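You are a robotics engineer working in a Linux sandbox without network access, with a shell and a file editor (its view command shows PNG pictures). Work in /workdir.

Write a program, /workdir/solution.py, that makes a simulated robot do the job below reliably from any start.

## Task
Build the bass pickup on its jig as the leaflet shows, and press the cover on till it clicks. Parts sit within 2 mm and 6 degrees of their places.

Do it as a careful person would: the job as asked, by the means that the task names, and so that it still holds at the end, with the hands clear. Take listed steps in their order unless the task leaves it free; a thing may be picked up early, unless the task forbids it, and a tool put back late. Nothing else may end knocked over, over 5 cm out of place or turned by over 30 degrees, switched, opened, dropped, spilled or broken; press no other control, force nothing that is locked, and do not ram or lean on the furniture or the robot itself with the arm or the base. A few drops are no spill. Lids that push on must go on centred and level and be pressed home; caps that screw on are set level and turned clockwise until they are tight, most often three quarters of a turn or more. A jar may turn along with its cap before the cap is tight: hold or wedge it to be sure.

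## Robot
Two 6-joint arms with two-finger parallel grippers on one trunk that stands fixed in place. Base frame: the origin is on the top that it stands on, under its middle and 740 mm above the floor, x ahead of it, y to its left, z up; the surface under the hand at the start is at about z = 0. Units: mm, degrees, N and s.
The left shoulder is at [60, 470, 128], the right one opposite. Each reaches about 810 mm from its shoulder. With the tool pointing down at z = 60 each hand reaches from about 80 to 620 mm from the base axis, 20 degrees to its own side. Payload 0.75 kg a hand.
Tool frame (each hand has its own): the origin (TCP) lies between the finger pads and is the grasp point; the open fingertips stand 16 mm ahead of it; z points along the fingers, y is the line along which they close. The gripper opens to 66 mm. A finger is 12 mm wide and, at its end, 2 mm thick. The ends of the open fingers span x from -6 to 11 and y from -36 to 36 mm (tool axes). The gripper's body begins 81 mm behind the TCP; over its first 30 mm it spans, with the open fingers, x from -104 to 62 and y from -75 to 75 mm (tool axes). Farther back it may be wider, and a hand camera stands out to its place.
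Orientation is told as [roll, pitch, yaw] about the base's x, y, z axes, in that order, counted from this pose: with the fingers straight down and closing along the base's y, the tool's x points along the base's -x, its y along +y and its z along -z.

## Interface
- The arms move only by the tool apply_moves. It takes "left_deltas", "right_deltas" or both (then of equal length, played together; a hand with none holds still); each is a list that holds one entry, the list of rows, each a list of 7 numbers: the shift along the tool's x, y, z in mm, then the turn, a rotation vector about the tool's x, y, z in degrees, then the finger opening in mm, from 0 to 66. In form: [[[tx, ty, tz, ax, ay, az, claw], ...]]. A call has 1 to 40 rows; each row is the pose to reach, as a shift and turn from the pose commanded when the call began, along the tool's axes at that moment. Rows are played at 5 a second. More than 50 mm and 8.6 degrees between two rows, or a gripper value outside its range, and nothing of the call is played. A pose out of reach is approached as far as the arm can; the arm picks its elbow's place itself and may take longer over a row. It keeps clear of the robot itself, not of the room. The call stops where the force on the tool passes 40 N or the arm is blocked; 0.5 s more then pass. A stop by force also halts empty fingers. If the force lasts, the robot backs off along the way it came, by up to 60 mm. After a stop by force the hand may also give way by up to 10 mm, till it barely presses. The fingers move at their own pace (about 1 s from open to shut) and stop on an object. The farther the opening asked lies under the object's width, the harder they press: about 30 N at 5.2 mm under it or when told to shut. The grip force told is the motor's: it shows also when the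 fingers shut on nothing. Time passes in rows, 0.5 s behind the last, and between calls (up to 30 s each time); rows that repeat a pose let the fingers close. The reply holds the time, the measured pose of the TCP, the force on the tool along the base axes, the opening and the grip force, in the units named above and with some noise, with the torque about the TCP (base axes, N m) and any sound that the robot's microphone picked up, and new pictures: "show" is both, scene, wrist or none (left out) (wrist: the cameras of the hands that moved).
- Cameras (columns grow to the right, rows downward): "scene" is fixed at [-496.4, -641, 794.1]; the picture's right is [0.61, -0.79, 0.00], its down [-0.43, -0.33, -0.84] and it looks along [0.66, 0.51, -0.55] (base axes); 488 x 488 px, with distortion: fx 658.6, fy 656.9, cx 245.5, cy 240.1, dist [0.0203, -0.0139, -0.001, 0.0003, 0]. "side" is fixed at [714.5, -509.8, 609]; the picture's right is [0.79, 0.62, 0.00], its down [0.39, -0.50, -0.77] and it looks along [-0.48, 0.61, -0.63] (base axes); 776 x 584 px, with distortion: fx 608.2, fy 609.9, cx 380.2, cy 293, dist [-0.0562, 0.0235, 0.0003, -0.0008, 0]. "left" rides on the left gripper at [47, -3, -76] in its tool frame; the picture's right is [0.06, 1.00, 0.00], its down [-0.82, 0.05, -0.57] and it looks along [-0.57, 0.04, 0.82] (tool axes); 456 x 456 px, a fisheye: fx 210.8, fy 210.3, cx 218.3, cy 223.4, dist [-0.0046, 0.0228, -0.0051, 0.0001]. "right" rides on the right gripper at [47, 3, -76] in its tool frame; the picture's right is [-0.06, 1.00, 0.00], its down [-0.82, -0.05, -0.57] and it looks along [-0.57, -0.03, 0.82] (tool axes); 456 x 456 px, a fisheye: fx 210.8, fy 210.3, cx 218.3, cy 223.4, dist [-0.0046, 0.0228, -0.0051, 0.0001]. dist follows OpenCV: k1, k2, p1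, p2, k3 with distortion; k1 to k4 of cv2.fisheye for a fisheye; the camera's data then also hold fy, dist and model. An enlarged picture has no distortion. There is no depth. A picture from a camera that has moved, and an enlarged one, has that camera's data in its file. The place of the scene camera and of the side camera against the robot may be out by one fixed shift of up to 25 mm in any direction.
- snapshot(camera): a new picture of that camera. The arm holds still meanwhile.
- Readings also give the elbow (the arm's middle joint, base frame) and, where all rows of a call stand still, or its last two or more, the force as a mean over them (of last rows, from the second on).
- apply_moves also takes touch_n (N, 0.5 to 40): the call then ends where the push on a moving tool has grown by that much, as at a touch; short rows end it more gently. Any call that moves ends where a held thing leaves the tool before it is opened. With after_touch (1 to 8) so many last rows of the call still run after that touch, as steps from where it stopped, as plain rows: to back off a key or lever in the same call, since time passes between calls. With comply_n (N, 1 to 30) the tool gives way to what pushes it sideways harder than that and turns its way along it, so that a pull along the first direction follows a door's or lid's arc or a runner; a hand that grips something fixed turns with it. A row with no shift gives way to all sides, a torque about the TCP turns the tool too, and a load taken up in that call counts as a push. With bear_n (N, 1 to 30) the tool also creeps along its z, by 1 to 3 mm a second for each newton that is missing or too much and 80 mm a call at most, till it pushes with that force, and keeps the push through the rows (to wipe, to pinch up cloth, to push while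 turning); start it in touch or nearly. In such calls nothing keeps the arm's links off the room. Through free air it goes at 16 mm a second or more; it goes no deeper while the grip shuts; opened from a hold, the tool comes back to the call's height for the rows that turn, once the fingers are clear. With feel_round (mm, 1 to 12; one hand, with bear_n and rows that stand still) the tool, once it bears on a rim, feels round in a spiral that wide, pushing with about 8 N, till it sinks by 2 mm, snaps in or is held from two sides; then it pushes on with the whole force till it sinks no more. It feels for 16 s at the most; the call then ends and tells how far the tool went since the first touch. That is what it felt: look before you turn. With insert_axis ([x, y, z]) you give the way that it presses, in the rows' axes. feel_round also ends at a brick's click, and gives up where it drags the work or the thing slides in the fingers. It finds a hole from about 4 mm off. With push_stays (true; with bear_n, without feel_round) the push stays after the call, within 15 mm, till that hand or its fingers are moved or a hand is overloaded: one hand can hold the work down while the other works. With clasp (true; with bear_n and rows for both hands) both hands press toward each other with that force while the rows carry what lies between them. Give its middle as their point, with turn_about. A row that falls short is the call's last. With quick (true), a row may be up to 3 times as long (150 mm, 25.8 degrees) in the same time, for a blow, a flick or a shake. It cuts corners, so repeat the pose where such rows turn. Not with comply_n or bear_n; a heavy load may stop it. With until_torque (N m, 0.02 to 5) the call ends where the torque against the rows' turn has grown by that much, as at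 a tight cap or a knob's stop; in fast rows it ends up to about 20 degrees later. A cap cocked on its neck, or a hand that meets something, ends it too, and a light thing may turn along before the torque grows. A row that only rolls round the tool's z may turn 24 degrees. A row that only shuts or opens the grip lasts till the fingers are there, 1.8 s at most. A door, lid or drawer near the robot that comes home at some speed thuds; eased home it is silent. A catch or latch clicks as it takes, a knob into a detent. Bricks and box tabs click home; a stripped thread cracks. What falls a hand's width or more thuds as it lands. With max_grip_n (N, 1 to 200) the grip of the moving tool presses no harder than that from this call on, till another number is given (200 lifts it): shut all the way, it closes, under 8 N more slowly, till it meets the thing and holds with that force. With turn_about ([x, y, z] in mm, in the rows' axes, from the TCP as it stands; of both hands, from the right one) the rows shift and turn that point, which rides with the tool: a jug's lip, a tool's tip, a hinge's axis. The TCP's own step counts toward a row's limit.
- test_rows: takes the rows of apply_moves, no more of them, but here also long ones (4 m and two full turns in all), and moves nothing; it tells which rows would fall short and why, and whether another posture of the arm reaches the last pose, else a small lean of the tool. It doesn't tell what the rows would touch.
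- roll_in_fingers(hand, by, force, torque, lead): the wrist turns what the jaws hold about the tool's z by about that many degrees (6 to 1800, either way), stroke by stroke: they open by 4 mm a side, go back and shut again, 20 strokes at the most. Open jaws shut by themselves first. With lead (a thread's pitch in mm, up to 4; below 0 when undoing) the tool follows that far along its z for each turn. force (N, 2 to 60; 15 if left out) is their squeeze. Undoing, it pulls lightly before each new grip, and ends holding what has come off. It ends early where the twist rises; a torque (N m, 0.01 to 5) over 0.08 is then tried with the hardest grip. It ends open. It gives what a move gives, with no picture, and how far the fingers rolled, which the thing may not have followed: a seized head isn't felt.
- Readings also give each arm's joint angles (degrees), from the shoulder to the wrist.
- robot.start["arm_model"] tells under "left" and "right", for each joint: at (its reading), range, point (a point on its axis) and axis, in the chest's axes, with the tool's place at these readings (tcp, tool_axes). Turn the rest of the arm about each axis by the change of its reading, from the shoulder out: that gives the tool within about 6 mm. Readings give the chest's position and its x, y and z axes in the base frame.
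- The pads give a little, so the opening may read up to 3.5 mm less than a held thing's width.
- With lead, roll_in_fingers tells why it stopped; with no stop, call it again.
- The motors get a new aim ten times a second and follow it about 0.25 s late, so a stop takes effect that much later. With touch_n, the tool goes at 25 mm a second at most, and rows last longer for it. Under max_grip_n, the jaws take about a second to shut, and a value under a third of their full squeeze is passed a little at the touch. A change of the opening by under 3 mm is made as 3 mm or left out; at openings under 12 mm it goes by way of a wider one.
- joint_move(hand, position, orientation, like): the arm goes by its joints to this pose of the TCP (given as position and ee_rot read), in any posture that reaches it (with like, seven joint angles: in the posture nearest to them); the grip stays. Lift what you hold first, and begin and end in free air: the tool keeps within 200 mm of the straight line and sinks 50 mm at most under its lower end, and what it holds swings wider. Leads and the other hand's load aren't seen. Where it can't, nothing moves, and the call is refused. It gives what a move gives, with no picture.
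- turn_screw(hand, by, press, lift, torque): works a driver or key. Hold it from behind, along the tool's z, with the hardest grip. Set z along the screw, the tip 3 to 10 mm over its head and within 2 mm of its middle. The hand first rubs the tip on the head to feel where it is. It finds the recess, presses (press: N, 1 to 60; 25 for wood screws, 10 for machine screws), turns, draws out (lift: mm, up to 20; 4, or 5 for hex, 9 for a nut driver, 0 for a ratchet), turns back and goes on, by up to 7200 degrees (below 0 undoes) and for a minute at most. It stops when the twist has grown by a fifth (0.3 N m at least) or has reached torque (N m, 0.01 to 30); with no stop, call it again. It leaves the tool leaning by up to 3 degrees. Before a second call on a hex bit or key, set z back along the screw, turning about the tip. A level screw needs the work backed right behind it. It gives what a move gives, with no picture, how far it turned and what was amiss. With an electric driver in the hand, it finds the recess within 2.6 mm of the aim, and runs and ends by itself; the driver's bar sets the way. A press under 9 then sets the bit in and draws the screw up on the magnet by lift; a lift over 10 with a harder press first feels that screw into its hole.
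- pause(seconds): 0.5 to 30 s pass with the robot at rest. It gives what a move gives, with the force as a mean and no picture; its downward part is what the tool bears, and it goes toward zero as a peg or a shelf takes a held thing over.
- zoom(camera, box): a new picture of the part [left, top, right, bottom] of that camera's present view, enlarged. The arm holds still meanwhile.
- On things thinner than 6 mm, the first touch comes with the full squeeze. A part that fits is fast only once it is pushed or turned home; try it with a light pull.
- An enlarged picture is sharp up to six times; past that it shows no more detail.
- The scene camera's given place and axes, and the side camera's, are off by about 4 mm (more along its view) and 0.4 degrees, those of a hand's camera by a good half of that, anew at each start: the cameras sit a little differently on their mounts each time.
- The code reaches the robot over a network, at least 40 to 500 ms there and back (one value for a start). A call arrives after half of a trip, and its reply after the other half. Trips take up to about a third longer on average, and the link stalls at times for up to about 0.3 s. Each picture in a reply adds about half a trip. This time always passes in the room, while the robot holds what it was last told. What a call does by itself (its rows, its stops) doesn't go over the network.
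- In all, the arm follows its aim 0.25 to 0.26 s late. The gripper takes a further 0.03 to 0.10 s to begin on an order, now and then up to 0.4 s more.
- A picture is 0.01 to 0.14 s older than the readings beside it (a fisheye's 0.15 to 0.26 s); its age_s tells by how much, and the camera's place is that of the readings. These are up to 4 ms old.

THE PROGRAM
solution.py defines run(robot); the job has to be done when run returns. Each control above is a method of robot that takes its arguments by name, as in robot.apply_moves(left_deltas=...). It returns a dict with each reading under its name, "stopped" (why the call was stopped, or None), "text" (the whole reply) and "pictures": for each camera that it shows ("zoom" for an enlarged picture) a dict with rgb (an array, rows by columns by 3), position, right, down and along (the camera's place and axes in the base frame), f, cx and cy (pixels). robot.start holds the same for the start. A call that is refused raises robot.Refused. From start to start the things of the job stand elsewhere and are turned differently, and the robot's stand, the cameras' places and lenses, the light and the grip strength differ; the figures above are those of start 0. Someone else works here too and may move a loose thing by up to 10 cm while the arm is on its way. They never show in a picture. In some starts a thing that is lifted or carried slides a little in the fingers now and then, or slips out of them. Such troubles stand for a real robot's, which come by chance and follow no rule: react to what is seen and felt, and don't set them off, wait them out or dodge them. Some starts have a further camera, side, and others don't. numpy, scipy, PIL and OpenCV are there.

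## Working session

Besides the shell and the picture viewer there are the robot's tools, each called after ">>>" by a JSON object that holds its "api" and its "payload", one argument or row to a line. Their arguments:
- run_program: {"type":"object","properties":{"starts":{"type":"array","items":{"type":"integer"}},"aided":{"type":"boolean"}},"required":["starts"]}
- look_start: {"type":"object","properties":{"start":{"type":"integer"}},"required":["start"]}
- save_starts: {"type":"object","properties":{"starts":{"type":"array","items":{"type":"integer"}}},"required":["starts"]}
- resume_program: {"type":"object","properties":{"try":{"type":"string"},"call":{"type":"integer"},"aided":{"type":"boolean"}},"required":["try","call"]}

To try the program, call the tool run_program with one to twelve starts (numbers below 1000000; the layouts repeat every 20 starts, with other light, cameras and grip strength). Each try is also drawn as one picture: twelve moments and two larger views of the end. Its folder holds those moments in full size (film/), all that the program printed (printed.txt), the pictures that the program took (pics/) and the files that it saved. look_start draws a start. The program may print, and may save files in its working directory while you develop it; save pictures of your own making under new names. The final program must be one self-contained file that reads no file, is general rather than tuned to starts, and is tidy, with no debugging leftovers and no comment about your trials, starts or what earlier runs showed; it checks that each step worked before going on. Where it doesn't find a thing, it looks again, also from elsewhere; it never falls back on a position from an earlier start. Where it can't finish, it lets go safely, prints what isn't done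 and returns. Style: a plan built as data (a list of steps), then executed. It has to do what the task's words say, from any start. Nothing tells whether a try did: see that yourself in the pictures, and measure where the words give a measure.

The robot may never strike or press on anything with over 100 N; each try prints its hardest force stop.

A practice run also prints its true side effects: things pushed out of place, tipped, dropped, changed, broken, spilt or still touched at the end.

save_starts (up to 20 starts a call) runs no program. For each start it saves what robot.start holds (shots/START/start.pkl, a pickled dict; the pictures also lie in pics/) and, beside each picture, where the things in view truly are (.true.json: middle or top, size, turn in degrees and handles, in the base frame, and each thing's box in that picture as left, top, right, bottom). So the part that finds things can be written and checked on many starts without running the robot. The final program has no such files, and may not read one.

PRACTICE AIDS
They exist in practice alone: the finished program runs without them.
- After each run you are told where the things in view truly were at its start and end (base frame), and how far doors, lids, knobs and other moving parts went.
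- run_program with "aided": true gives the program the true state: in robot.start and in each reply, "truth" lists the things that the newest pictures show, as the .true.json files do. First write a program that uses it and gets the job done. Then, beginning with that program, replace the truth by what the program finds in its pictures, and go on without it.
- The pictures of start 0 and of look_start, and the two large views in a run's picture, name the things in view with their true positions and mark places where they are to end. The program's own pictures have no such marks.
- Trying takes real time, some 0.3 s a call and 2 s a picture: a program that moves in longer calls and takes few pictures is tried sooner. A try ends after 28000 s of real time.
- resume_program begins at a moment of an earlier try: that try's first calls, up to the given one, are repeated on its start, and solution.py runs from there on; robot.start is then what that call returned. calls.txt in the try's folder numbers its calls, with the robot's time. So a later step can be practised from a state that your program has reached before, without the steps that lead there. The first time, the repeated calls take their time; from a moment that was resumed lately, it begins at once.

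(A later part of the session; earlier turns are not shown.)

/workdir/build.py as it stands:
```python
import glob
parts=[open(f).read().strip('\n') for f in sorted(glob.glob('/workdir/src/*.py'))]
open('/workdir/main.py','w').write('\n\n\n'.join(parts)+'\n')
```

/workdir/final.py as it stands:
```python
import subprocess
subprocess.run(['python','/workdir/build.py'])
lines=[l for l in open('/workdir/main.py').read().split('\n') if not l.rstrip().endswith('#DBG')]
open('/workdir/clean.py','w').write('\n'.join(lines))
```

```bash
cd /workdir; python final.py; wc -l clean.py; sed -n 1,520p clean.py
```

```text
1900 clean.py
"""Builds the bass pickup on its jig and presses the cover on.

Every part is found with the hand cameras by fitting a model of its edges.  The arms
are calibrated on the jig first.  A part is steered onto its seat by pictures that
show both the part and the seat, and it is looked at again once the hand has let go.
Lengths are in mm; poses are 4 x 4 matrices in the base frame.
"""
import itertools
from dataclasses import dataclass, replace

import cv2
import numpy as np
from numpy.linalg import inv
from scipy import fft
from scipy.optimize import least_squares
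from scipy.spatial.transform import Rotation

DEG = np.pi / 180
UP = np.array([0., 0., 1.])
QUADRANTS = ((1, 1), (-1, 1), (-1, -1), (1, -1))


class Setback(Exception):
    """Something did not go as meant; the step may be tried again."""


class NoWay(Setback):
    """An arm cannot get to a pose without coming too near to something."""


class JigMoved(Setback):
    """The jig is not where it was last seen."""


# ---------------------------------------------------------------- poses

def pose(rotation=np.eye(3), position=(0, 0, 0)):
    matrix = np.eye(4)
    matrix[:3, :3], matrix[:3, 3] = rotation, position
    return matrix


def rot(vector):
    return cv2.Rodrigues(np.asarray(vector, float))[0]


def shift(x=0., y=0., z=0.):
    return pose(position=(x, y, z))


def turn(x=0., y=0., z=0.):
    """The turn by a rotation vector in degrees."""
    return pose(rot(np.array([x, y, z]) * DEG))


def twist(motion):
    """The pose given by a shift and a rotation vector in degrees."""
    return pose(rot(np.asarray(motion[3:]) * DEG), motion[:3])


def delta(a, b):
    """The shift and the rotation vector that lead from a to b, in the axes of a."""
    step = inv(a) @ b
    return np.r_[step[:3, 3], Rotation.from_matrix(step[:3, :3]).as_rotvec(degrees=True)]


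def apply(matrix, points):
    return np.asarray(points, float) @ matrix[:3, :3].T + matrix[:3, 3]


def unit(vectors):
    return vectors / np.maximum(np.linalg.norm(vectors, axis=-1, keepdims=True), 1e-12)


def heading(matrix):
    return np.arctan2(matrix[1, 0], matrix[0, 0]) / DEG


def tilt(matrix):
    return np.arccos(np.clip(matrix[2, 2], -1, 1)) / DEG


def level(matrix, height=0.):
    """The pose with the same place and heading that lies flat at this height."""
    return shift(*matrix[:2, 3], height) @ turn(z=heading(matrix))


# ---------------------------------------------------------------- models of the things

def outline(a, b, radius, steps):
    """A rectangle with half sides a and b and rounded corners."""
    corners = []
    for k, (sx, sy) in enumerate(QUADRANTS):
        angle = (90 * k + np.linspace(0, 90, steps + 1)) * DEG
        corners.append(np.c_[sx * (a - radius) + radius * np.cos(angle),
                             sy * (b - radius) + radius * np.sin(angle)])
    return np.vstack(corners)


def circle(radius):
    angle = np.arange(24) * 15 * DEG
    return radius * np.c_[np.cos(angle), np.sin(angle)]


class Shape:
    """Convex solids, with points sampled along the edges that may show in a picture."""

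    def __init__(self):
        self.lines, self.solids, self.tops = [], [], []

    def add_edges(self, starts, ends, face_a, face_b, crease, weight):
        count = len(starts)
        self.lines.append(np.c_[
            starts, ends, np.broadcast_to(face_a, (count, 3)), np.broadcast_to(face_b, (count, 3)),
            np.broadcast_to(crease, count), np.broadcast_to(weight, count)])

    def loft(self, rings, weight=1., sharp=.6, foot=1.):
        """A solid through rings of points; foot scales the weight of the first ring."""
        rings = np.array(rings, float)
        following = np.roll(rings, -1, 1)
        sides = unit(np.cross(following[:-1] - rings[:-1], rings[1:] - rings[:-1]))
        cap = np.ones((1, rings.shape[1], 1))
        faces = np.concatenate([-cap * UP, sides, cap * UP])
        for i, ring in enumerate(rings):
            self.add_edges(ring, following[i], faces[i], faces[i + 1],
                           (faces[i] * faces[i + 1]).sum(1) < sharp, weight * (1 if i else foot))
        for i, side in enumerate(sides):
            before = np.roll(side, 1, 0)
            self.add_edges(rings[i], rings[i + 1], side, before, (side * before).sum(1) < sharp, weight)
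        normals = np.vstack([sides.reshape(-1, 3), UP, -UP])
        anchors = np.vstack([rings[:-1].reshape(-1, 3), rings[-1, 0], rings[0, 0]])
        self.solids.append(np.c_[normals, (normals * anchors).sum(1)][np.abs(normals).sum(1) > .5])
        self.tops.append(rings[-1])
        return self

    def prism(self, levels, at=(0, 0), **style):
        return self.loft([np.c_[ring + at, np.full(len(ring), z)] for z, ring in levels], **style)

    def slab(self, a, b, radius, low, high, at=(0, 0), **style):
        ring = outline(a, b, radius, 6)
        return self.prism([(low, ring), (high, ring)], at, **style)

    def block(self, a, b, low, high, chamfer, at=(0, 0), **style):
        outer, inner = outline(a, b, chamfer, 1), outline(a - chamfer, b - chamfer, .01, 1)
        return self.prism([(low, inner), (low + chamfer, outer), (high - chamfer, outer),
                           (high, inner)], at, **style)

    def rod(self, radius, low, high, chamfer, at=(0, 0), **style):
        outer, inner = circle(radius), circle(radius - chamfer)
        return self.prism([(low, inner), (low + chamfer, outer), (high - chamfer, outer),
                           (high, inner)], at, **style)

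    def hole(self, radius, z, at, weight=1., facing=1):
        ring = np.c_[circle(radius) + at, np.full(24, z)]
        self.add_edges(ring, np.roll(ring, -1, 0), UP * facing, UP * facing, True, weight)
        return self

    def sampled(self, spacing=2.):
        lines = np.vstack(self.lines)
        length = np.linalg.norm(lines[:, 3:6] - lines[:, :3], axis=1)
        count = np.ceil(length / spacing).astype(int) * (length > .05) * (lines[:, 13] > 0)
        i = np.repeat(np.arange(len(lines)), count)
        share = (np.arange(len(i)) - np.repeat(np.cumsum(count) - count, count) + .5) / count[i]
        run = lines[i, 3:6] - lines[i, :3]
        self.points, self.directions = lines[i, :3] + share[:, None] * run, unit(run)
        self.face_a, self.face_b, self.crease = lines[i, 6:9], lines[i, 9:12], lines[i, 12] > 0
        self.weights = lines[i, 13] * length[i] / count[i]
        return self

    @classmethod
    def union(cls, placed):
        """One sampled shape out of several, each at its pose."""
        whole = cls()
        whole.points = np.vstack([apply(at, shape.points) for shape, at in placed])
        for name in ('directions', 'face_a', 'face_b'):
            setattr(whole, name, np.vstack([getattr(shape, name) @ at[:3, :3].T for shape, at in placed]))
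        for name in ('crease', 'weights'):
            setattr(whole, name, np.hstack([getattr(shape, name) for shape, _ in placed]))
        for shape, at in placed:
            for planes in shape.solids:
                normals = planes[:, :3] @ at[:3, :3].T
                whole.solids.append(np.c_[normals, planes[:, 3] + normals @ at[:3, 3]])
        return whole

    def distance(self, points):
        """How far, at the least, the points lie outside the solids."""
        return np.min([(points @ planes[:, :3].T - planes[:, 3]).max(1) for planes in self.solids], axis=0)

    def hides(self, eye, points, margin=-.1):
        """Which points the solids, grown by the margin, hide from the eye."""
        hidden = np.zeros(len(points), bool)
        for planes in self.solids:
            near = points @ planes[:, :3].T - planes[:, 3] - margin
            far = planes[:, :3] @ eye - planes[:, 3] - margin
            with np.errstate(all='ignore'):
                crossing = near / (near - far)
            enter = np.where(near > 0, np.where(far > 0, 2, crossing), 0).max(1)
            leave = np.where((near <= 0) & (far > 0), crossing, 1).min(1)
            hidden |= enter < leave
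        return hidden

    def seen_from(self, eye):
        """The samples on silhouettes and creases that the shape does not hide itself."""
        front_a = ((eye - self.points) * self.face_a).sum(1) > 0
        front_b = ((eye - self.points) * self.face_b).sum(1) > 0
        i = np.flatnonzero((front_a != front_b) | (front_a & self.crease))
        return i[~self.hides(eye, self.points[i])]


POLE_SLOTS = (-28.5, -9.5, 9.5, 28.5)
COIL_ROWS = (11.5, -11.5)


def jig_shape():
    shape = Shape().block(85, 55, 0, 16, 2.25, foot=0).block(59.8, 18.9, 14, 26, 1.15, foot=0)
    for sx in (1, -1):
        shape.rod(1.5, 25, 33.6, .35, (sx * 52, 0), weight=2)
    for sx, sy in QUADRANTS:
        shape.rod(2.72, 15, 17, .2, (sx * 74.1, sy * 44.1))
    return shape.sampled()


def plate_shape():
    shape = Shape().slab(47, 25.5, 4.2, 0, 2, foot=0)
    for sx in (1, -1):
        shape.slab(8.3, 7, 4.2, 0, 2, (sx * 48.7, 0), foot=0).hole(1.9, 2, (sx * 52, 0), weight=2)
        shape.block(4, 21.9, 1, 8.25, .55, (sx * 39.5, 0), foot=0)
    for sx, sy in QUADRANTS:
        shape.rod(1.45, 7, 20, .35, (sx * 39.5, sy * 11.5), weight=2)
        shape.block(3, 1, 1, 4.65, .3, (sx * 19, sy * 7.4), foot=0)
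    return shape.sampled()


def coil_shape():
    shape = Shape().slab(43.5, 11, 8.15, 0, 1.5).slab(43.5, 11, 8.15, 11.5, 13)
    shape.slab(42.5, 10, 8.15, .5, 12.5)
    for z, facing in ((13, 1), (0, -1)):
        for x in POLE_SLOTS:
            shape.hole(4.9, z, (x, 0), facing=facing)
        for x in (39.5, -39.5):
            shape.hole(1.7, z, (x, 0), facing=facing)
    return shape.sampled()


def cover_shape():
    shape = Shape().slab(47, 25.5, 4.2, 0, 22)
    for at in itertools.product(POLE_SLOTS, COIL_ROWS):
        shape.hole(5.15, 22, at)
    return shape.sampled()


def finger_shape(opening):
    """The fingers in the tool frame; only the edges near the tips are sampled."""
    shape = Shape()
    sections = ((-80, -35, 22, 8, 30), (-40, -21.8, 20.5, 5.64, 23.2),
                (-25, -16.3, 17.3, 4.1, 17.35), (16, -1.23, 8.62, -.11, 1.41))
    for side, k in itertools.product((1, -1), range(3)):
        rings = []
        for z, x0, x1, inner, outer in sections[k:k + 2]:
            y0, y1 = sorted((side * (opening / 2 + inner), side * (opening / 2 + outer)))
            rings.append([(x1, y1, z), (x0, y1, z), (x0, y0, z), (x1, y0, z)])
        shape.loft(rings, weight=k == 2, sharp=-2, foot=0)
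    return shape.sampled(1.)


@dataclass(frozen=True)
class Grip:
    """A place in a part's frame at which the fingertips may take it, and what speaks against it."""
    x: float
    z: float
    cost: float = 0.
    crosswise: float = 0.      # the width between the fingers, if they close along the part's length


@dataclass(frozen=True, eq=False)
class Kind:
    """A sort of thing.  Its frame lies in the middle of its underside, x along its length."""
    name: str
    size: tuple
    shape: Shape
    grips: tuple = ()
    relief: float = 1.         # how far a picture from above tells its height and slant
    reversible: bool = False   # whether it is the same upside down
    entry: float = 0.          # how far above its seat it meets what guides it
    guided: float = 0.         # how far above its seat it is surely in its guides
    release: float = 0.        # how far above its seat it is let go, if the fingers have room
    lever: float = 0.          # how far from its middle a fingertip may push on it

    def spread(self, *values):
        """The room for a fit, in axes with z upward, narrowed where the pictures tell little."""
        return np.multiply(values, (1, 1, self.relief, self.relief, self.relief, 1))


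JIG = Kind('jig', (170, 110, 34), jig_shape())
BLOCK = Kind('pole block', (220, 150, 14), Shape().block(110, 75, 0, 14, .5, foot=0).sampled(4))
BOARD = Kind('shell board', (220, 140, 8), Shape().block(110, 70, 0, 8, .5, foot=0).sampled(4))
PLATE = Kind('baseplate', (114, 51, 20), plate_shape(),
             (Grip(0, -6), Grip(0, -3.5, 9), Grip(39.5, 2.8, 16, 8), Grip(-39.5, 2.8, 16, 8)),
             entry=7.6, guided=5.8, release=1., lever=26.)
BAR = Kind('ferrite bar', (68, 12, 6), Shape().block(34, 5.9, 0, 6, .45).sampled(),
           (Grip(0, 1.5),),
           relief=.06, reversible=True, entry=2.65, guided=2.6, release=0., lever=26.)
COIL = Kind('coil', (87, 22, 13), coil_shape(),
            (Grip(0, 7.5), Grip(14, 7.5, 9), Grip(-14, 7.5, 9), Grip(27, 7.5, 14), Grip(-27, 7.5, 14)),
            reversible=True, entry=11.75, guided=10., release=.5, lever=36.)
POLE = Kind('pole', (9.5, 9.5, 23), Shape().rod(4.75, 0, 23, .77, sharp=.8).sampled(1),
            (Grip(0, 15),),
            reversible=True, entry=19.25, guided=17.4, release=12.)
COVER = Kind('cover', (94, 51, 22), cover_shape(),
             (Grip(0, 8), Grip(20, 8, 11), Grip(-20, 8, 11)),
             entry=19.25, guided=17.4, release=5., lever=39.)


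# ---------------------------------------------------------------- pictures and edge fitting

class View:
    """A picture with its lens and the pose of its camera."""

    def __init__(self, picture):
        self.rgb = picture['rgb']
        self.size = np.array(self.rgb.shape[1::-1])
        self.focal = np.array([picture['f'], picture.get('fy', picture['f'])])
        self.centre = np.array([picture['cx'], picture['cy']])
        self.fisheye = picture['dist'] if picture.get('model') == 'fisheye' else None
        axes = np.array([picture['right'], picture['down'], picture['along']]).T
        self.pose = pose(Rotation.from_matrix(axes).as_matrix(), picture['position'])
        self.image = cv2.GaussianBlur(np.sqrt(self.rgb.astype(np.float32) + 8) * 16, (0, 0), .7)
        self.blockers = []  # (shape, pose in the camera's frame) of the hand and what it holds

    def project(self, points):
        """The pixels of points given in the camera's frame."""
        if self.fisheye is None:
            return points[..., :2] / np.maximum(points[..., 2:], 1e-3) * self.focal + self.centre
        radius = np.hypot(points[..., 0], points[..., 1]) + 1e-12
        angle = np.arctan2(radius, points[..., 2])
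        bent = angle * np.polyval([*self.fisheye[::-1], 1], angle ** 2)
        return points[..., :2] * (bent / radius)[..., None] * self.focal + self.centre

    def shows(self, points, others=()):
        """Which points (camera's frame) lie in the picture, hidden by nothing that is known."""
        pixels = self.project(points)
        clear = (pixels > 3).all(1) & (pixels < self.size - 4).all(1)
        clear &= points[:, 2] > .45 * np.linalg.norm(points, axis=1)
        placed = [(shape, inv(self.pose) @ at, .25) for shape, at in others]
        for shape, at, margin in placed + [(shape, at, 1.) for shape, at in self.blockers]:
            back = inv(at)
            clear[clear] = ~shape.hides(back[:3, 3], apply(back, points[clear]), margin)
        return clear

    def edges(self, shape, at, others=()):
        """The visible samples of a shape: index, pixel, normal in the picture, pixels per mm."""
        local = inv(self.pose) @ at
        i = shape.seen_from(inv(local)[:3, 3])
        i = i[self.shows(apply(local, shape.points[i]), others)]
        points = apply(local, shape.points[i])
        pixels = self.project(points)
        along = unit(self.project(points + shape.directions[i] @ local[:3, :3].T * .1) - pixels)
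        distance = points[:, 2] if self.fisheye is None else np.linalg.norm(points, axis=1)
        return i, pixels, np.c_[-along[:, 1], along[:, 0]], self.focal[0] / distance

    def slopes(self, points, frame):
        """How the pixels of points (base frame) move with a shift along each axis of a frame."""
        back = inv(self.pose)
        local = apply(back, points)
        pixels = self.project(local)
        return pixels, np.stack([(self.project(local + axis * .01) - pixels) * 100
                                 for axis in (back @ frame)[:3, :3].T], 1)


def sample(image, pixels):
    pixels = pixels.astype(np.float32)
    return cv2.remap(image, pixels[..., 0], pixels[..., 1], cv2.INTER_LINEAR,
                     borderMode=cv2.BORDER_REPLICATE)


def edge_field(image, blur, floor=4.):
    """Edge strength, saturating, as a vector of twice the edge's angle."""
    gx, gy = cv2.Sobel(image, -1, 1, 0) / 8, cv2.Sobel(image, -1, 0, 1) / 8
    xx, yy, xy = (gx * gx).sum(2), (gy * gy).sum(2), (gx * gy).sum(2)
    field = np.dstack([xx - yy, 2 * xy]) / (xx + yy + floor ** 2)[..., None]
    return cv2.GaussianBlur(field, (0, 0), blur)


def doubled(normals):
    return np.c_[normals[:, 0] ** 2 - normals[:, 1] ** 2, 2 * normals[:, 0] * normals[:, 1]]


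def match(view, shape, at, reach, others):
    """For each visible sample the picture's edge within reach mm, and how clear it is."""
    i, pixels, normals, scale = view.edges(shape, at, others)
    if not len(i):
        return None
    scale = np.median(scale)
    span = int(np.clip(round(reach * scale), 2, 40))
    steps = np.arange(-span - 2, span + 3)
    across = pixels[:, None] + steps[None, :, None] * normals[:, None]
    along = np.c_[normals[:, 1], -normals[:, 0]][:, None]
    strip = sum(sample(view.image, across + k * along) for k in (-1.2, 0, 1.2))
    slope = np.linalg.norm(strip[:, 2:] - strip[:, :-2], axis=2) / 6
    before, here, after = slope[:, :-2], slope[:, 1:-1], slope[:, 2:]
    peak = (here >= before) & (here >= after)
    merit = peak * (np.minimum(here, 12) + .1 * here) * np.exp(-.5 * (steps[2:-2] / (.6 * span)) ** 2)
    best = np.arange(len(i)), merit.argmax(1)
    bend = np.minimum(before[best] - 2 * here[best] + after[best], -1e-6)
    offset = steps[2:-2][best[1]] + np.clip(.5 * (before[best] - after[best]) / bend, -.5, .5)
    clarity = peak[best] * here[best] ** 2 / (here[best] ** 2 + 9)
    return i, pixels + offset[:, None] * normals, normals, clarity, span, scale


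def fit(views, shape, start, spread, reaches=(3, 1.5, .8, .5), others=(), frame=None):
    """Moves a shape onto the edges in the pictures.

    spread is how far the start may be off, along and about the axes of the frame (the
    shape's own by default).  Gives the pose and the share of its edges that were found.
    """
    frame = start if frame is None else frame
    mounted = inv(frame) @ start
    stiffness = 1 / np.maximum(spread, 1e-3) ** 2
    moved, quality = frame, 0.
    for reach in reaches:
        matches = [(view, match(view, shape, moved @ mounted, reach, others)) for view in views]
        matches = [(view, found) for view, found in matches if found]
        for _ in range(3):
            normal, pull = np.diag(stiffness), -stiffness * delta(frame, moved)
            total, agreeing = 10., 0.
            for view, (i, targets, normals, clarity, span, scale) in matches:
                points = apply(mounted, shape.points[i])
                pixels, slopes = view.slopes(apply(moved, points), moved)
                errors = ((targets - pixels) * normals).sum(1)
                linear = (slopes * normals[:, None]).sum(2)
                jacobian = np.c_[linear, np.cross(points, linear) * DEG]
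                weights = shape.weights[i] * clarity
                agreeing += weights @ (np.abs(errors) < max(.8, .25 * scale))
                total += shape.weights[i].sum()
                weights = weights / (1 + (errors / max(.5, span / 4)) ** 2)
                normal = normal + jacobian.T @ (jacobian * weights[:, None])
                pull = pull + jacobian.T @ (errors * weights)
            moved = moved @ twist(np.linalg.solve(normal, pull))
            quality = agreeing / total
    return moved @ mounted, quality


def hunt(view, shape, start, radius, turns=(0,), others=(), frame=None, axes=(0, 1, 5), count=3):
    """The poses near the start, on a grid of two shifts and a turn, that suit the picture best."""
    frame = start if frame is None else frame
    spacing = max(radius / 10, .5)
    line = np.arange(-radius, radius + 1e-6, spacing)
    grid = np.array(list(itertools.product(line, line)))
    field, found = None, []
    for angle in turns:
        turned = frame @ twist(np.eye(6)[axes[2]] * angle) @ inv(frame) @ start
        i, _, normals, scale = view.edges(shape, turned, others)
        if len(i) < 8:
            continue
        if field is None:
            field = edge_field(view.image, max(.7 * spacing * np.median(scale), 1))
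        pixels, slopes = view.slopes(apply(turned, shape.points[i]), frame)
        moved = pixels + np.einsum('ga,nap->gnp', grid, slopes[:, axes[:2]])
        merit = (sample(field, moved) * doubled(normals)).sum(2) @ shape.weights[i]
        merit = (merit / shape.weights[i].sum()).reshape(len(line), -1)
        for k in np.flatnonzero(merit >= cv2.dilate(merit, np.ones((3, 3)))):
            found.append((merit.flat[k], shift(*frame[:3, axes[:2]] @ grid[k]) @ turned))
    return [at for _, at in sorted(found, key=lambda item: -item[0])[:count]]


def best_fit(views, shape, starts, spread, **options):
    fits = [fit(views, shape, start, spread, **options) for start in starts]
    return max(fits, key=lambda item: item[1], default=(None, 0.))


def top_view(view, image, height, region, scale, others=()):
    """The image as seen from straight above on a level plane, and where that is valid."""
    (x0, y0), (x1, y1) = region
    ys, xs = np.mgrid[y0:y1:1 / scale, x0:x1:1 / scale].astype(np.float32)
    back = inv(view.pose).astype(np.float32)
    points = np.dstack([xs, ys]) @ back[:3, :2].T + back[:3, 2] * height + back[:3, 3]
    coarse = points[3::6, 3::6]
    valid = view.shows(coarse.reshape(-1, 3), others).reshape(coarse.shape[:2]).astype(np.uint8)
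    valid = cv2.erode(cv2.resize(valid, xs.shape[::-1], interpolation=cv2.INTER_NEAREST), np.ones((7, 7)))
    return sample(image, view.project(points)), valid > 0


# ---------------------------------------------------------------- the arms

JOINTS = [0, 1, 3, 4, 5, 6]                               # the readings that belong to real joints
SLACK = np.array([.21, 0, .42, .08, .08, .18]) * DEG      # how far friction holds each joint back
DRAG = np.array([0, .76, 0, 0, 0, 0]) * DEG / 500         # and how much farther for each mm of leverage
DROOP = np.array([0, -1.55, -.5, 0, 0, 0]) * DEG / 500     # aim less reading for each mm of leverage
BIAS = np.array([0, .4, -.35, 0, 0, 0]) * DEG             # the usual aim less reading, apart from these
GIVE = 1 / np.array([200, 250, 350, 100, 100, 20])        # how softly each joint yields to a torque
DOWN = pose(np.diag([-1., 1., -1.]))                      # the tool with its fingers straight down
TIP = np.array([3.7, 0, 16])                              # the middle between the fingertips
OPEN = 66.


def tool_pose(tip, yaw, lean=0.):
    """The tool with its fingertips at a point, leaning about the line along which they close."""
    return shift(*tip) @ turn(z=yaw) @ turn(y=lean) @ DOWN @ shift(*-TIP)


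def fold_left(angles):
    """By how many degrees the elbow can still bend before the hand meets the shoulder."""
    return 168 - (angles[2] + .4 * angles[4]) / DEG


class Chain:
    """The kinematics of one arm, from the model that the robot gives."""

    def __init__(self, start, hand):
        model = start['arm_model'][hand]
        chest = pose(np.array(start['chest axes']).T, start['chest position'])
        self.home = np.array(model['at'])[JOINTS] * DEG
        self.limits = np.array(model['range'])[JOINTS] * DEG
        self.points = apply(chest, np.array(model['point'])[JOINTS])
        self.axes = unit(np.array(model['axis'])[JOINTS] @ chest[:3, :3].T)
        tool_axes = Rotation.from_matrix(np.array(model['tool_axes']).T).as_matrix()
        self.tool = chest @ pose(tool_axes, model['tcp'])
        self.shoulder, elbow, wrist = self.points[[1, 2, 4]]
        self.wrist = apply(inv(self.tool), wrist)
        self.span = np.linalg.norm(elbow - self.shoulder) + np.linalg.norm(wrist - elbow)
```

```bash
cd /workdir; sed -n 520,1000p clean.py
```

```text
        self.span = np.linalg.norm(elbow - self.shoulder) + np.linalg.norm(wrist - elbow)

    def links(self, angles):
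        """The tool's pose, and a point on the axis and the axis of each joint."""
        rotation, offset, points, axes = np.eye(3), np.zeros(3), [], []
        for point, axis, angle in zip(self.points, self.axes, angles - self.home):
            points.append(rotation @ point + offset)
            axes.append(rotation @ axis)
            rotation = rotation @ rot(axis * angle)
            offset = points[-1] - rotation @ point
        return pose(rotation, offset) @ self.tool, np.array(points), np.array(axes)

    def forward(self, angles):
        return self.links(angles)[0]

    def inverse(self, target, angles):
        """The joint angles near the given ones that reach a pose, or None."""
        for _ in range(30):
            tool, points, axes = self.links(angles)
            miss = delta(tool, target).reshape(2, 3) @ tool[:3, :3].T * [[1], [DEG]]
            jacobian = np.vstack([np.cross(axes, tool[:3, 3] - points).T, axes.T])
            step = np.linalg.lstsq(jacobian, miss.ravel(), rcond=None)[0]
            angles = angles + step / max(1, np.abs(step).max() / .4)
            if np.abs(step).max() < 1e-5:
                return angles
        return None

    def posture(self, target):
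        """The joint angles that reach a pose with the elbow up and the forearm unturned, or None."""
        wrist = apply(target, self.wrist)
        if np.linalg.norm(wrist - self.shoulder) > self.span - 3:
            return None
        seed = np.array([0, 15, 70, 0, 85, 0]) * DEG
        bearing = [np.arctan2(*(point - self.shoulder)[1::-1]) for point in (wrist, self.points[4])]
        seed[0] = self.home[0] + (bearing[0] - bearing[1]) * self.axes[0, 2]
        across = self.forward(seed)[:3, :3].T @ target[:3, 1]
        seed[5] = np.arctan2(-across[0], across[1]) * np.sign(self.axes[5] @ self.tool[:3, 2])
        angles = self.inverse(target, seed)
        if angles is not None:
            angles[5] = (angles[5] + np.pi) % (2 * np.pi) - np.pi
        return angles


class Arm:
    """One arm with its gripper and camera.  Poses are true ones, as far as calibration goes."""

    def __init__(self, robot, hand):
        self.robot, self.hand = robot, hand
        self.side = 1 if hand == 'left' else -1
        self.chain = Chain(robot.start, hand)
        self.offsets = np.zeros(6)                       # true joint angles less the read ones
        self.bias = BIAS                                 # learnt from where the arm comes to rest
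        self.opening = OPEN
        self.load = None                                 # the Thing in the fingers
        self.held = None                                 # and its pose in the tool's frame
        self.adrift = False                              # whether a stop has left the aim unknown
        self.read(robot.start)
        self.aim = self.angles
        self.lens = View(robot.start['pictures'][hand])
        self.told_mount = self.mount = inv(self.chain.forward(self.angles)) @ self.lens.pose

    @property
    def tool(self):
        return self.chain.forward(self.angles + self.offsets)

    @property
    def tip(self):
        return apply(self.tool, TIP)

    def read(self, reply):
        axes = Rotation.from_euler('xyz', reply[self.hand + '_ee_rot'], degrees=True).as_matrix()
        self.told = pose(axes, reply[self.hand + '_position']) @ DOWN
        rough = np.array(reply[self.hand + '_joint angles'])[JOINTS] * DEG
        exact = self.chain.inverse(self.told, rough)
        self.angles = rough if exact is None else exact
        self.width = reply[self.hand + '_gripper_width']
        self.force = np.array(reply[self.hand + '_force'])
        self.reply = reply

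    def solve(self, target):
        """The motor angles for a true pose."""
        angles = self.chain.posture(target)
        if angles is None:
            raise NoWay(f'the {self.hand} arm cannot reach far enough')
        return angles - self.offsets

    def aim_for(self, angles, sense=0.):
        """The aim at which the arm rests at these angles, if its joints arrive turning in this sense."""
        tool, points, axes = self.chain.links(angles)
        leverage = np.cross(axes, points - apply(tool, (0, 0, -110)))[:, 2]
        return angles + self.bias + DROOP * leverage + (SLACK + DRAG * leverage) * np.clip(sense, -1, 1)

    def way(self, begin, end, pace):
        """Joint angles from one set to another, at most pace mm and a few degrees of the tool apart."""
        path = [self.chain.forward(angles) for angles in np.linspace(begin, end, 7)]
        steps = np.array([delta(a, b) for a, b in zip(path, path[1:])])
        longest = np.linalg.norm(steps.reshape(6, 2, 3), axis=2).max(0) * 6
        return list(np.linspace(begin, end, int(max(longest[0] / pace, longest[1] / 6.5)) + 2)[1:])

    def play(self, aims, **options):
        """Sends joint aims as rows."""
        aims = self.way(self.aim, aims[0], 40.)[:-1] + list(aims)
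        for first in range(0, len(aims), 40):
            batch = aims[first:first + 40]
            origin = self.chain.forward(self.aim)
            rows = [[*map(float, delta(origin, self.chain.forward(aim))), float(self.opening)]
                    for aim in batch]
            self.read(self.robot.apply_moves(**{self.hand + '_deltas': [rows]}, **options))
            self.aim = batch[-1]
            if self.reply['stopped'] or 'out of reach' in self.reply['text']:
                self.aim, self.adrift = self.angles, True
                raise Setback(f'the {self.hand} arm did not get there: {self.reply["stopped"] or "out of reach"}')

    def jump(self, target):
        """Goes to a pose through free air by an absolute order, so that the aim is known again."""
        aim = self.aim_for(self.solve(target))
        goal = self.chain.forward(aim)
        orientation = Rotation.from_matrix((goal @ DOWN)[:3, :3]).as_euler('xyz', degrees=True)
        self.read(self.robot.joint_move(
            hand=self.hand, position=goal[:3, 3].tolist(), orientation=orientation.tolist(),
            like=np.insert(aim / DEG, 2, 0).tolist()))
        self.aim, self.adrift = aim, False

    def move(self, *targets, pace=30., free=True, **options):
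        """Goes through poses at about pace mm a row, with an allowance for each joint's friction."""
        stations = [self.angles] + [self.solve(target) for target in targets]
        aims = []
        for begin, end in zip(stations, stations[1:]):
            path = self.way(begin, end, pace)
            if end is stations[-1]:
                path[-1:] = [end - (end - begin) * share / len(path) for share in (.5, .2, .05, 0)]
            aims += [self.aim_for(angles, (end - begin) / (.12 * DEG)) for angles in path]
        self.play(aims, **options)
        if free:
            sure = np.maximum(np.clip(np.abs(end - begin) / (.6 * DEG), .2, 1), [0, 0, 0, .5, .5, .5])
            self.bias = np.clip(self.bias + .35 * sure * (end - self.angles), BIAS - .7 * DEG, BIAS + .7 * DEG)

    def settle(self, target, across=1., upward=1., tries=5, pace=10.):
        """Goes to a pose and corrects until the readings put the fingertips there."""
        for _ in range(tries):
            self.move(target, pace=pace)
            miss = self.tip - apply(target, TIP)
            if np.hypot(*miss[:2]) < across and abs(miss[2]) < upward:
                return True
        return False

    def rub(self, centre, depth, radii):
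        """Rubs round a pose in level circles, pressing straight down as if to go so much deeper."""
        middle = self.solve(centre)
        tool, points, axes = self.chain.links(middle)
        levers = np.cross(axes, apply(tool, TIP) - points)[:, 2]
        pressure = -depth * GIVE * levers / (GIVE @ levers ** 2)
        spiral = np.repeat(radii, 13) * np.exp(np.arange(13 * len(radii)) * 30j * DEG)
        path = [*np.linspace(self.angles, middle, 4), *(self.solve(shift(z.real, z.imag) @ centre) for z in spiral)]
        path += [middle] * 2
        self.play([self.aim_for(after, (after - before) / (.02 * DEG)) + pressure * min(row / 3, 1)
                   for row, (before, after) in enumerate(zip(path, path[1:]), 1)])

    def push(self, target):
        """Moves the aim on to a pose beyond what the tool touches, without letting up."""
        self.play(np.linspace(self.aim, self.aim_for(self.solve(target)), 5)[1:])

    def grip(self, opening, rows=4):
        self.opening = opening
        self.play([self.aim] * rows)

    def view(self, picture):
        """A View whose camera is where calibration puts it."""
        view = View(picture)
        angles = self.chain.inverse(view.pose @ inv(self.told_mount), self.angles)
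        if angles is not None:
            self.angles = angles
        view.arm, view.angles, view.tool = self.hand, self.angles, self.tool
        view.pose = view.tool @ self.mount
        view.blockers = [(finger_shape(self.width), inv(self.mount))]
        return view

    def glance(self):
        return self.view(self.robot.snapshot(camera=self.hand)['pictures'][self.hand])

    def look(self, points, margin=8.):
        """An enlarged picture that takes in these points."""
        local = apply(inv(self.tool @ self.mount), np.atleast_2d(points))
        flat = np.clip(local[:, :2] / np.maximum(local[:, 2:], 1), -1.3, 1.3)
        middle = (flat.min(0) + flat.max(0)) / 2
        return self.enlarge(middle, np.ptp(flat, axis=0).max() / 2 + margin / local[:, 2].mean())

    def enlarge(self, middle, half):
        """An enlarged picture of a square on the plane one unit ahead of the camera."""
        corners = self.lens.project(np.c_[middle + half * np.array(QUADRANTS), np.ones(4)])
        box = np.sort(corners, axis=0)[1:3].ravel().clip(0, self.lens.size[0] - 1)
        return self.view(self.robot.zoom(camera=self.hand, box=box.tolist())['pictures']['zoom'])

    def find_mount(self, poses):
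        """Learns how the camera really sits from where it sees the open fingers."""
        views, told = [], [self.told_mount]
        for target in poses:
            self.move(target, show='wrist')
            views.append(View(self.reply['pictures'][self.hand]))
            told.append(inv(self.told) @ views[-1].pose)
        self.told_mount = told[0] @ twist(np.mean([delta(told[0], mount) for mount in told], axis=0))
        for view in views:
            view.pose = self.told_mount
        fingers, along = finger_shape(self.width), self.told_mount[:3, 2]
        starts = [at for view, depth in itertools.product(views, (-5, 0, 5))
                  for at in hunt(view, fingers, shift(*along * depth), 6, count=1)]
        at, quality = best_fit(views, fingers, starts, (5, 5, 5, .1, .1, .1), reaches=(2, 1.5, 1, .5))
        self.mount = inv(at) @ self.told_mount
        return quality > .5


# ---------------------------------------------------------------- finding things from afar

LEAFLET_WIDTH, LEAFLET_DEPTH, LEAFLET_HEIGHT = 420., 193., 265.


def leaflet_distance(at, points):
    """How far points lie outside the leaflet's stand; its frame is at its front foot, x backwards."""
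    x, y, z = apply(inv(at), points).T
    slope = np.hypot(LEAFLET_DEPTH, LEAFLET_HEIGHT)
    return np.max([(z * LEAFLET_DEPTH - x * LEAFLET_HEIGHT) / slope, np.abs(y) - LEAFLET_WIDTH / 2,
                   z - LEAFLET_HEIGHT], axis=0)


def spot_jig(view, shape, leaflet):
    """The jig's pose in a wide picture from an arm that may not be calibrated yet, or None."""
    corner = view.pose[:2, 3] - 350
    image, valid = top_view(view, view.rgb, 16, (corner, corner + 700), .5)
    red, green, blue = np.log(image.astype(np.float32) + 10).transpose(2, 0, 1)
    mask = ((blue - red > .45) & (blue - green > .2) & valid).astype(np.uint8)
    outlines, _ = cv2.findContours(mask, cv2.RETR_EXTERNAL, cv2.CHAIN_APPROX_SIMPLE)
    starts = []
    for blob in sorted(outlines, key=cv2.contourArea)[-4:]:
        middle, sides, angle = cv2.minAreaRect(blob)
        place = shift(*corner + 2 * np.array(middle))
        printed = leaflet is not None and leaflet_distance(leaflet, place[None, :3, 3])[0] < 0
        if 35 < max(sides) < 130 and min(sides) > 25 and not printed:
            for extra in (0, 90, 180, 270)[:2 if shape is JIG.shape else 4]:
                guess = place @ turn(z=angle + extra)
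                starts += hunt(view, shape, guess, 30, turns=(-5, 0, 5), count=2)
    at, quality = best_fit([view], shape, starts, (30, 30, 30, 5, 5, 10),
                           reaches=(12, 9, 6, 4, 3, 2, 1.5))
    return at if quality > .55 and tilt(at) < 15 else None


def stamp(points, values, scale):
    """A square kernel with these values at these points around its middle."""
    half = int(np.linalg.norm(points, axis=1).max() * scale) + 2
    kernel = np.zeros((2 * half + 1,) * 2, np.complex64)
    low, share = np.divmod(points * scale + half, 1)
    for step in itertools.product((0, 1), repeat=2):
        columns, rows = (low.astype(int) + step).T
        np.add.at(kernel, (rows, columns), values * np.where(step, share, 1 - share).prod(1))
    return kernel


def find_leaflet(views):
    """The pose of the leaflet's stand, by the line at which white paper begins on the mat."""
    region, paper, seen = ((250, -400), (750, 450)), 0, 0
    for view in views:
        image, valid = top_view(view, view.rgb, 0, region, .25)
        if valid.sum() > 500:
            red, green, blue = np.log(image + 10.).transpose(2, 0, 1)
            mat = valid & (green - red > np.percentile((green - red)[valid], 75) - .05)
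            paper = paper + (valid & (green - red < np.median((green - red)[mat]) - .15)
                             & (blue > np.median(blue[mat])))
            seen = seen + valid
    share = np.float32(paper / np.maximum(seen, 1))
    points = np.mgrid[-18:20:4, -258:260:4].reshape(2, -1).T
    values = np.where((points[:, 0] > 0) & (np.abs(points[:, 1]) < LEAFLET_WIDTH / 2), 1., -1.)
    found = []
    for yaw in np.arange(-30, 31, 1.5):
        kernel = stamp(points @ turn(z=yaw)[:2, :2].T, values / (values > 0).sum(), .25).real
        _, merit, _, place = cv2.minMaxLoc(cv2.filter2D(share, -1, kernel, borderType=cv2.BORDER_CONSTANT))
        found.append((merit, shift(*np.array(place) * 4 + region[0]) @ turn(z=yaw)))
    merit, at = max(found, key=lambda item: item[0])
    return at if merit > .3 else None


# ---------------------------------------------------------------- the bench: what lies where

@dataclass(eq=False)
class Thing:
    """A thing on the bench.  Once built in, its place is kept relative to its host."""
    kind: Kind
    place: np.ndarray
    host: 'Thing' = None
    seat: np.ndarray = None   # where on the host it belongs

    @property
    def pose(self):
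        return self.place if self.host is None else self.host.pose @ self.place

    @pose.setter
    def pose(self, value):
        self.place = value if self.host is None else inv(self.host.pose) @ value

    @property
    def middle(self):
        return apply(self.pose, (0, 0, self.kind.size[2] / 2))

    def corners(self):
        a, b, height = self.kind.size
        return apply(self.pose, list(itertools.product((-a / 2, a / 2), (-b / 2, b / 2), (0, height))))

    def distance(self, points):
        """How far the points lie outside the thing."""
        local, half = apply(inv(self.pose), points), np.array(self.kind.size) / 2
        rough = (np.abs(local - half * UP) - half).max(1)
        return rough if rough.min() > 30 else self.kind.shape.distance(local)


def bearing(arm, point):
    return np.arctan2(*(point[:2] - arm.chain.shoulder[:2])[::-1]) / DEG


def raised(at, height):
    return shift(z=height) @ at


def finger_points(opening):
    """Points on the outline of the fingers' ends, in the tool frame."""
    points = []
    for back in (0, 3, 6, 10, 15, 21, 28, 36):
        xs = np.linspace(-1.2 - .37 * back, 8.6 + .21 * back, 4)
        for x, y, side in itertools.product(xs, (.1 * back, 1.4 + .39 * back), (1, -1)):
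            points.append((x, side * (opening / 2 + y), 16 - back))
    return np.array(points)


def body_points():
    """Points on the roots of the fingers, the rail, the cameras and the wrist, in the tool frame."""
    boxes = (((-35, 22), (-55, 55), (-80, -42)), ((-45, 25), (-77, 77), (-108, -82)),
             ((35, 60), (-14, 14), (-97, -76)), ((-104, -65), (-26, 26), (-140, -93)),
             ((-122, -104), (-26, 26), (-140, -112)), ((-45, 45), (-45, 45), (-240, -110)))
    return np.array([point for box in boxes
                     for point in itertools.product(*[np.linspace(*side, np.ptp(side) // 30 + 2) for side in box])])


BODY = body_points()


class Bench:
    """The two arms and what is known of the things before them."""

    def __init__(self, robot):
        self.robot = robot
        self.arms = [Arm(robot, hand) for hand in ('left', 'right')]
        self.things = []
        self.jig = None
        self.leaflet = None
        self.glances = []    # wide pictures of the jig's surroundings
        self.surveys = 0
        self.stale = True    # whether a part may lie where it is not known to
        self.dropped = False
        self.vacant = []     # parts that were thought to be there and were not
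        self.awkward = []    # poses of the tool in which taking a part has failed

    def count(self, kind):
        return sum(thing.kind is kind for thing in self.things)

    def loose(self, kind):
        return [thing for thing in self.things if thing.kind is kind and thing.host is None]

    def is_built(self, thing):
        return thing.host is not None or thing is self.jig

    def built(self, kind):
        return [thing for thing in self.things if thing.kind is kind and self.is_built(thing)]

    def bears(self, thing):
        """Whether loose parts may lie on a thing."""
        return thing.kind in (BLOCK, BOARD) or self.dropped and self.is_built(thing)

    def work(self):
        """The jig and what is built on it as one shape, in the jig's frame."""
        back = inv(self.jig.pose)
        return Shape.union([(thing.kind.shape, back @ thing.pose) for thing in self.things if self.is_built(thing)])

    def forget(self, thing):
        self.things.remove(thing)
        self.stale = True

    def disown(self, thing):
        """Forgets a part that has turned out not to be there."""
        self.vacant.append(replace(thing))
        self.forget(thing)

    def others(self, thing, within=120.):
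        """The shapes near a thing that may hide parts of it."""
        held = [arm.load for arm in self.arms]
        return [(other.kind.shape, other.pose) for other in self.things
                if other is not thing and other not in held and other.kind not in (BLOCK, BOARD)
                and np.linalg.norm(other.middle - thing.middle) < within]

    def room(self, points, skip=(), table=0.):
        """The least distance of the points from the table, the leaflet and the known things."""
        gaps = [points[:, 2].min() - table]
        if self.leaflet is not None:
            gaps.append(leaflet_distance(self.leaflet, points).min() - 6)
        low = points[points[:, 2] < 100]
        if len(low):
            gaps += [thing.distance(low).min() for thing in self.things if thing not in skip]
        return min(gaps)

    def body_room(self, tool):
        """The least distance of the hand's body from the trunk and from all else."""
        points = apply(tool, BODY)
        return min(np.hypot(*points[:, :2].T).min() - 40, self.room(points))

    def strain(self, arm, tool):
        """What speaks against a pose of the tool: 0 if nothing does, 100 or more if it is not to be had."""
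        angles = arm.chain.posture(tool)
        if angles is None:
            return 1000.
        stretch = np.linalg.norm(apply(tool, arm.chain.wrist) - arm.chain.shoulder) / arm.chain.span
        to_limit = np.minimum(angles - arm.chain.limits[:, 0], arm.chain.limits[:, 1] - angles).min() / DEG
        return (np.interp(stretch, (.88, .95, .975, .99), (0, 4, 20, 100))
                + np.interp(to_limit, (3, 8, 20), (100, 10, 0))
                + np.interp(fold_left(angles), (0, 4, 12), (100, 10, 0))
                + np.interp(angles[4] / DEG, (10, 20, 35), (100, 10, 0))
                + np.interp(abs(angles[3]) / DEG, (30, 60, 100), (0, 3, 30))
                + np.interp(self.body_room(tool), (3, 10, 25), (100, 10, 0)))

    def swept_room(self, arm, poses):
        """The room that the hand and its load have at each point of the way through these poses."""
        ends = finger_points(OPEN if arm.load is None else arm.width)
        if arm.load is not None:
            ends = np.vstack([ends, apply(arm.held, arm.load.kind.shape.points[::10])])
        stations = [arm.solve(at) for at in poses]
        path = stations[:1] + [angles for leg in zip(stations, stations[1:]) for angles in arm.way(*leg, 20.)]
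        tools = [arm.chain.forward(angles + arm.offsets) for angles in path]
        return [min(3 * fold_left(angles), self.body_room(tool), self.room(apply(tool, ends), [arm.load], 30))
                for angles, tool in zip(path, tools)]

    def ways(self, arm, here, target):
        """Poses that lead from above one pose to above another: directly, then by turning the hand elsewhere."""
        for height in (70, 95, 130, 170):
            yield [self.lifted(arm, at, height) for at in (here, target)]
        ends = [self.lifted(arm, at, 110) for at in (here, target)]
        rolls = [np.clip(angles[5] + angles[3] * np.cos(angles[4]), -2.8, 2.8) for angles in map(arm.solve, ends)]
        hubs = [np.array([x, y * arm.side, 150]) for x, y in itertools.product((180, 240, 300), range(-40, 400, 80))]
        for hub in sorted(hubs, key=lambda hub: sum(np.linalg.norm(hub - at[:3, 3]) for at in ends)):
            angles = arm.chain.posture(tool_pose(hub, bearing(arm, hub), -10))
            if angles is not None:
                yield [ends[0], *(arm.chain.forward(np.r_[angles[:5], roll]) for roll in rolls), ends[1]]

    def travel(self, arm, target):
        """Goes to a pose on a way that keeps clear of everything on the bench."""
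        for other in self.arms:
            if other is not arm and np.linalg.norm(delta(other.tool, self.rest_pose(other))[:3]) > 60:
                self.park(other)
        self.cross(arm, target)

    def try_travel(self, arm, target):
        """Goes to a pose if there is a free way; tells whether there was."""
        try:
            self.travel(arm, target)
        except NoWay:
            return False
        return True

    def cross(self, arm, target):
        """Takes the first way that has room enough, or else the one with the most."""
        here = arm.tool
        if np.linalg.norm(delta(here, target).reshape(2, 3) / [[40], [10]]) < 1:
            return arm.move(target, pace=15)
        best, most = None, -np.inf
        for number, way in enumerate(self.ways(arm, here, target)):
            if all(arm.chain.posture(at) is not None for at in way):
                rooms = self.swept_room(arm, way)
                if min(rooms) > max(most, min(4, rooms[0] - 1)):
                    best, most = way, min(rooms)
                if most > min(17, max(rooms[0], 8) - 2, max(rooms[-1], 8) - 2):
                    break
        if best is None:
            raise NoWay(f'the {arm.hand} arm has no free way')
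        return arm.move(*best, target)

    @staticmethod
    def lifted(arm, tool, height=95.):
```

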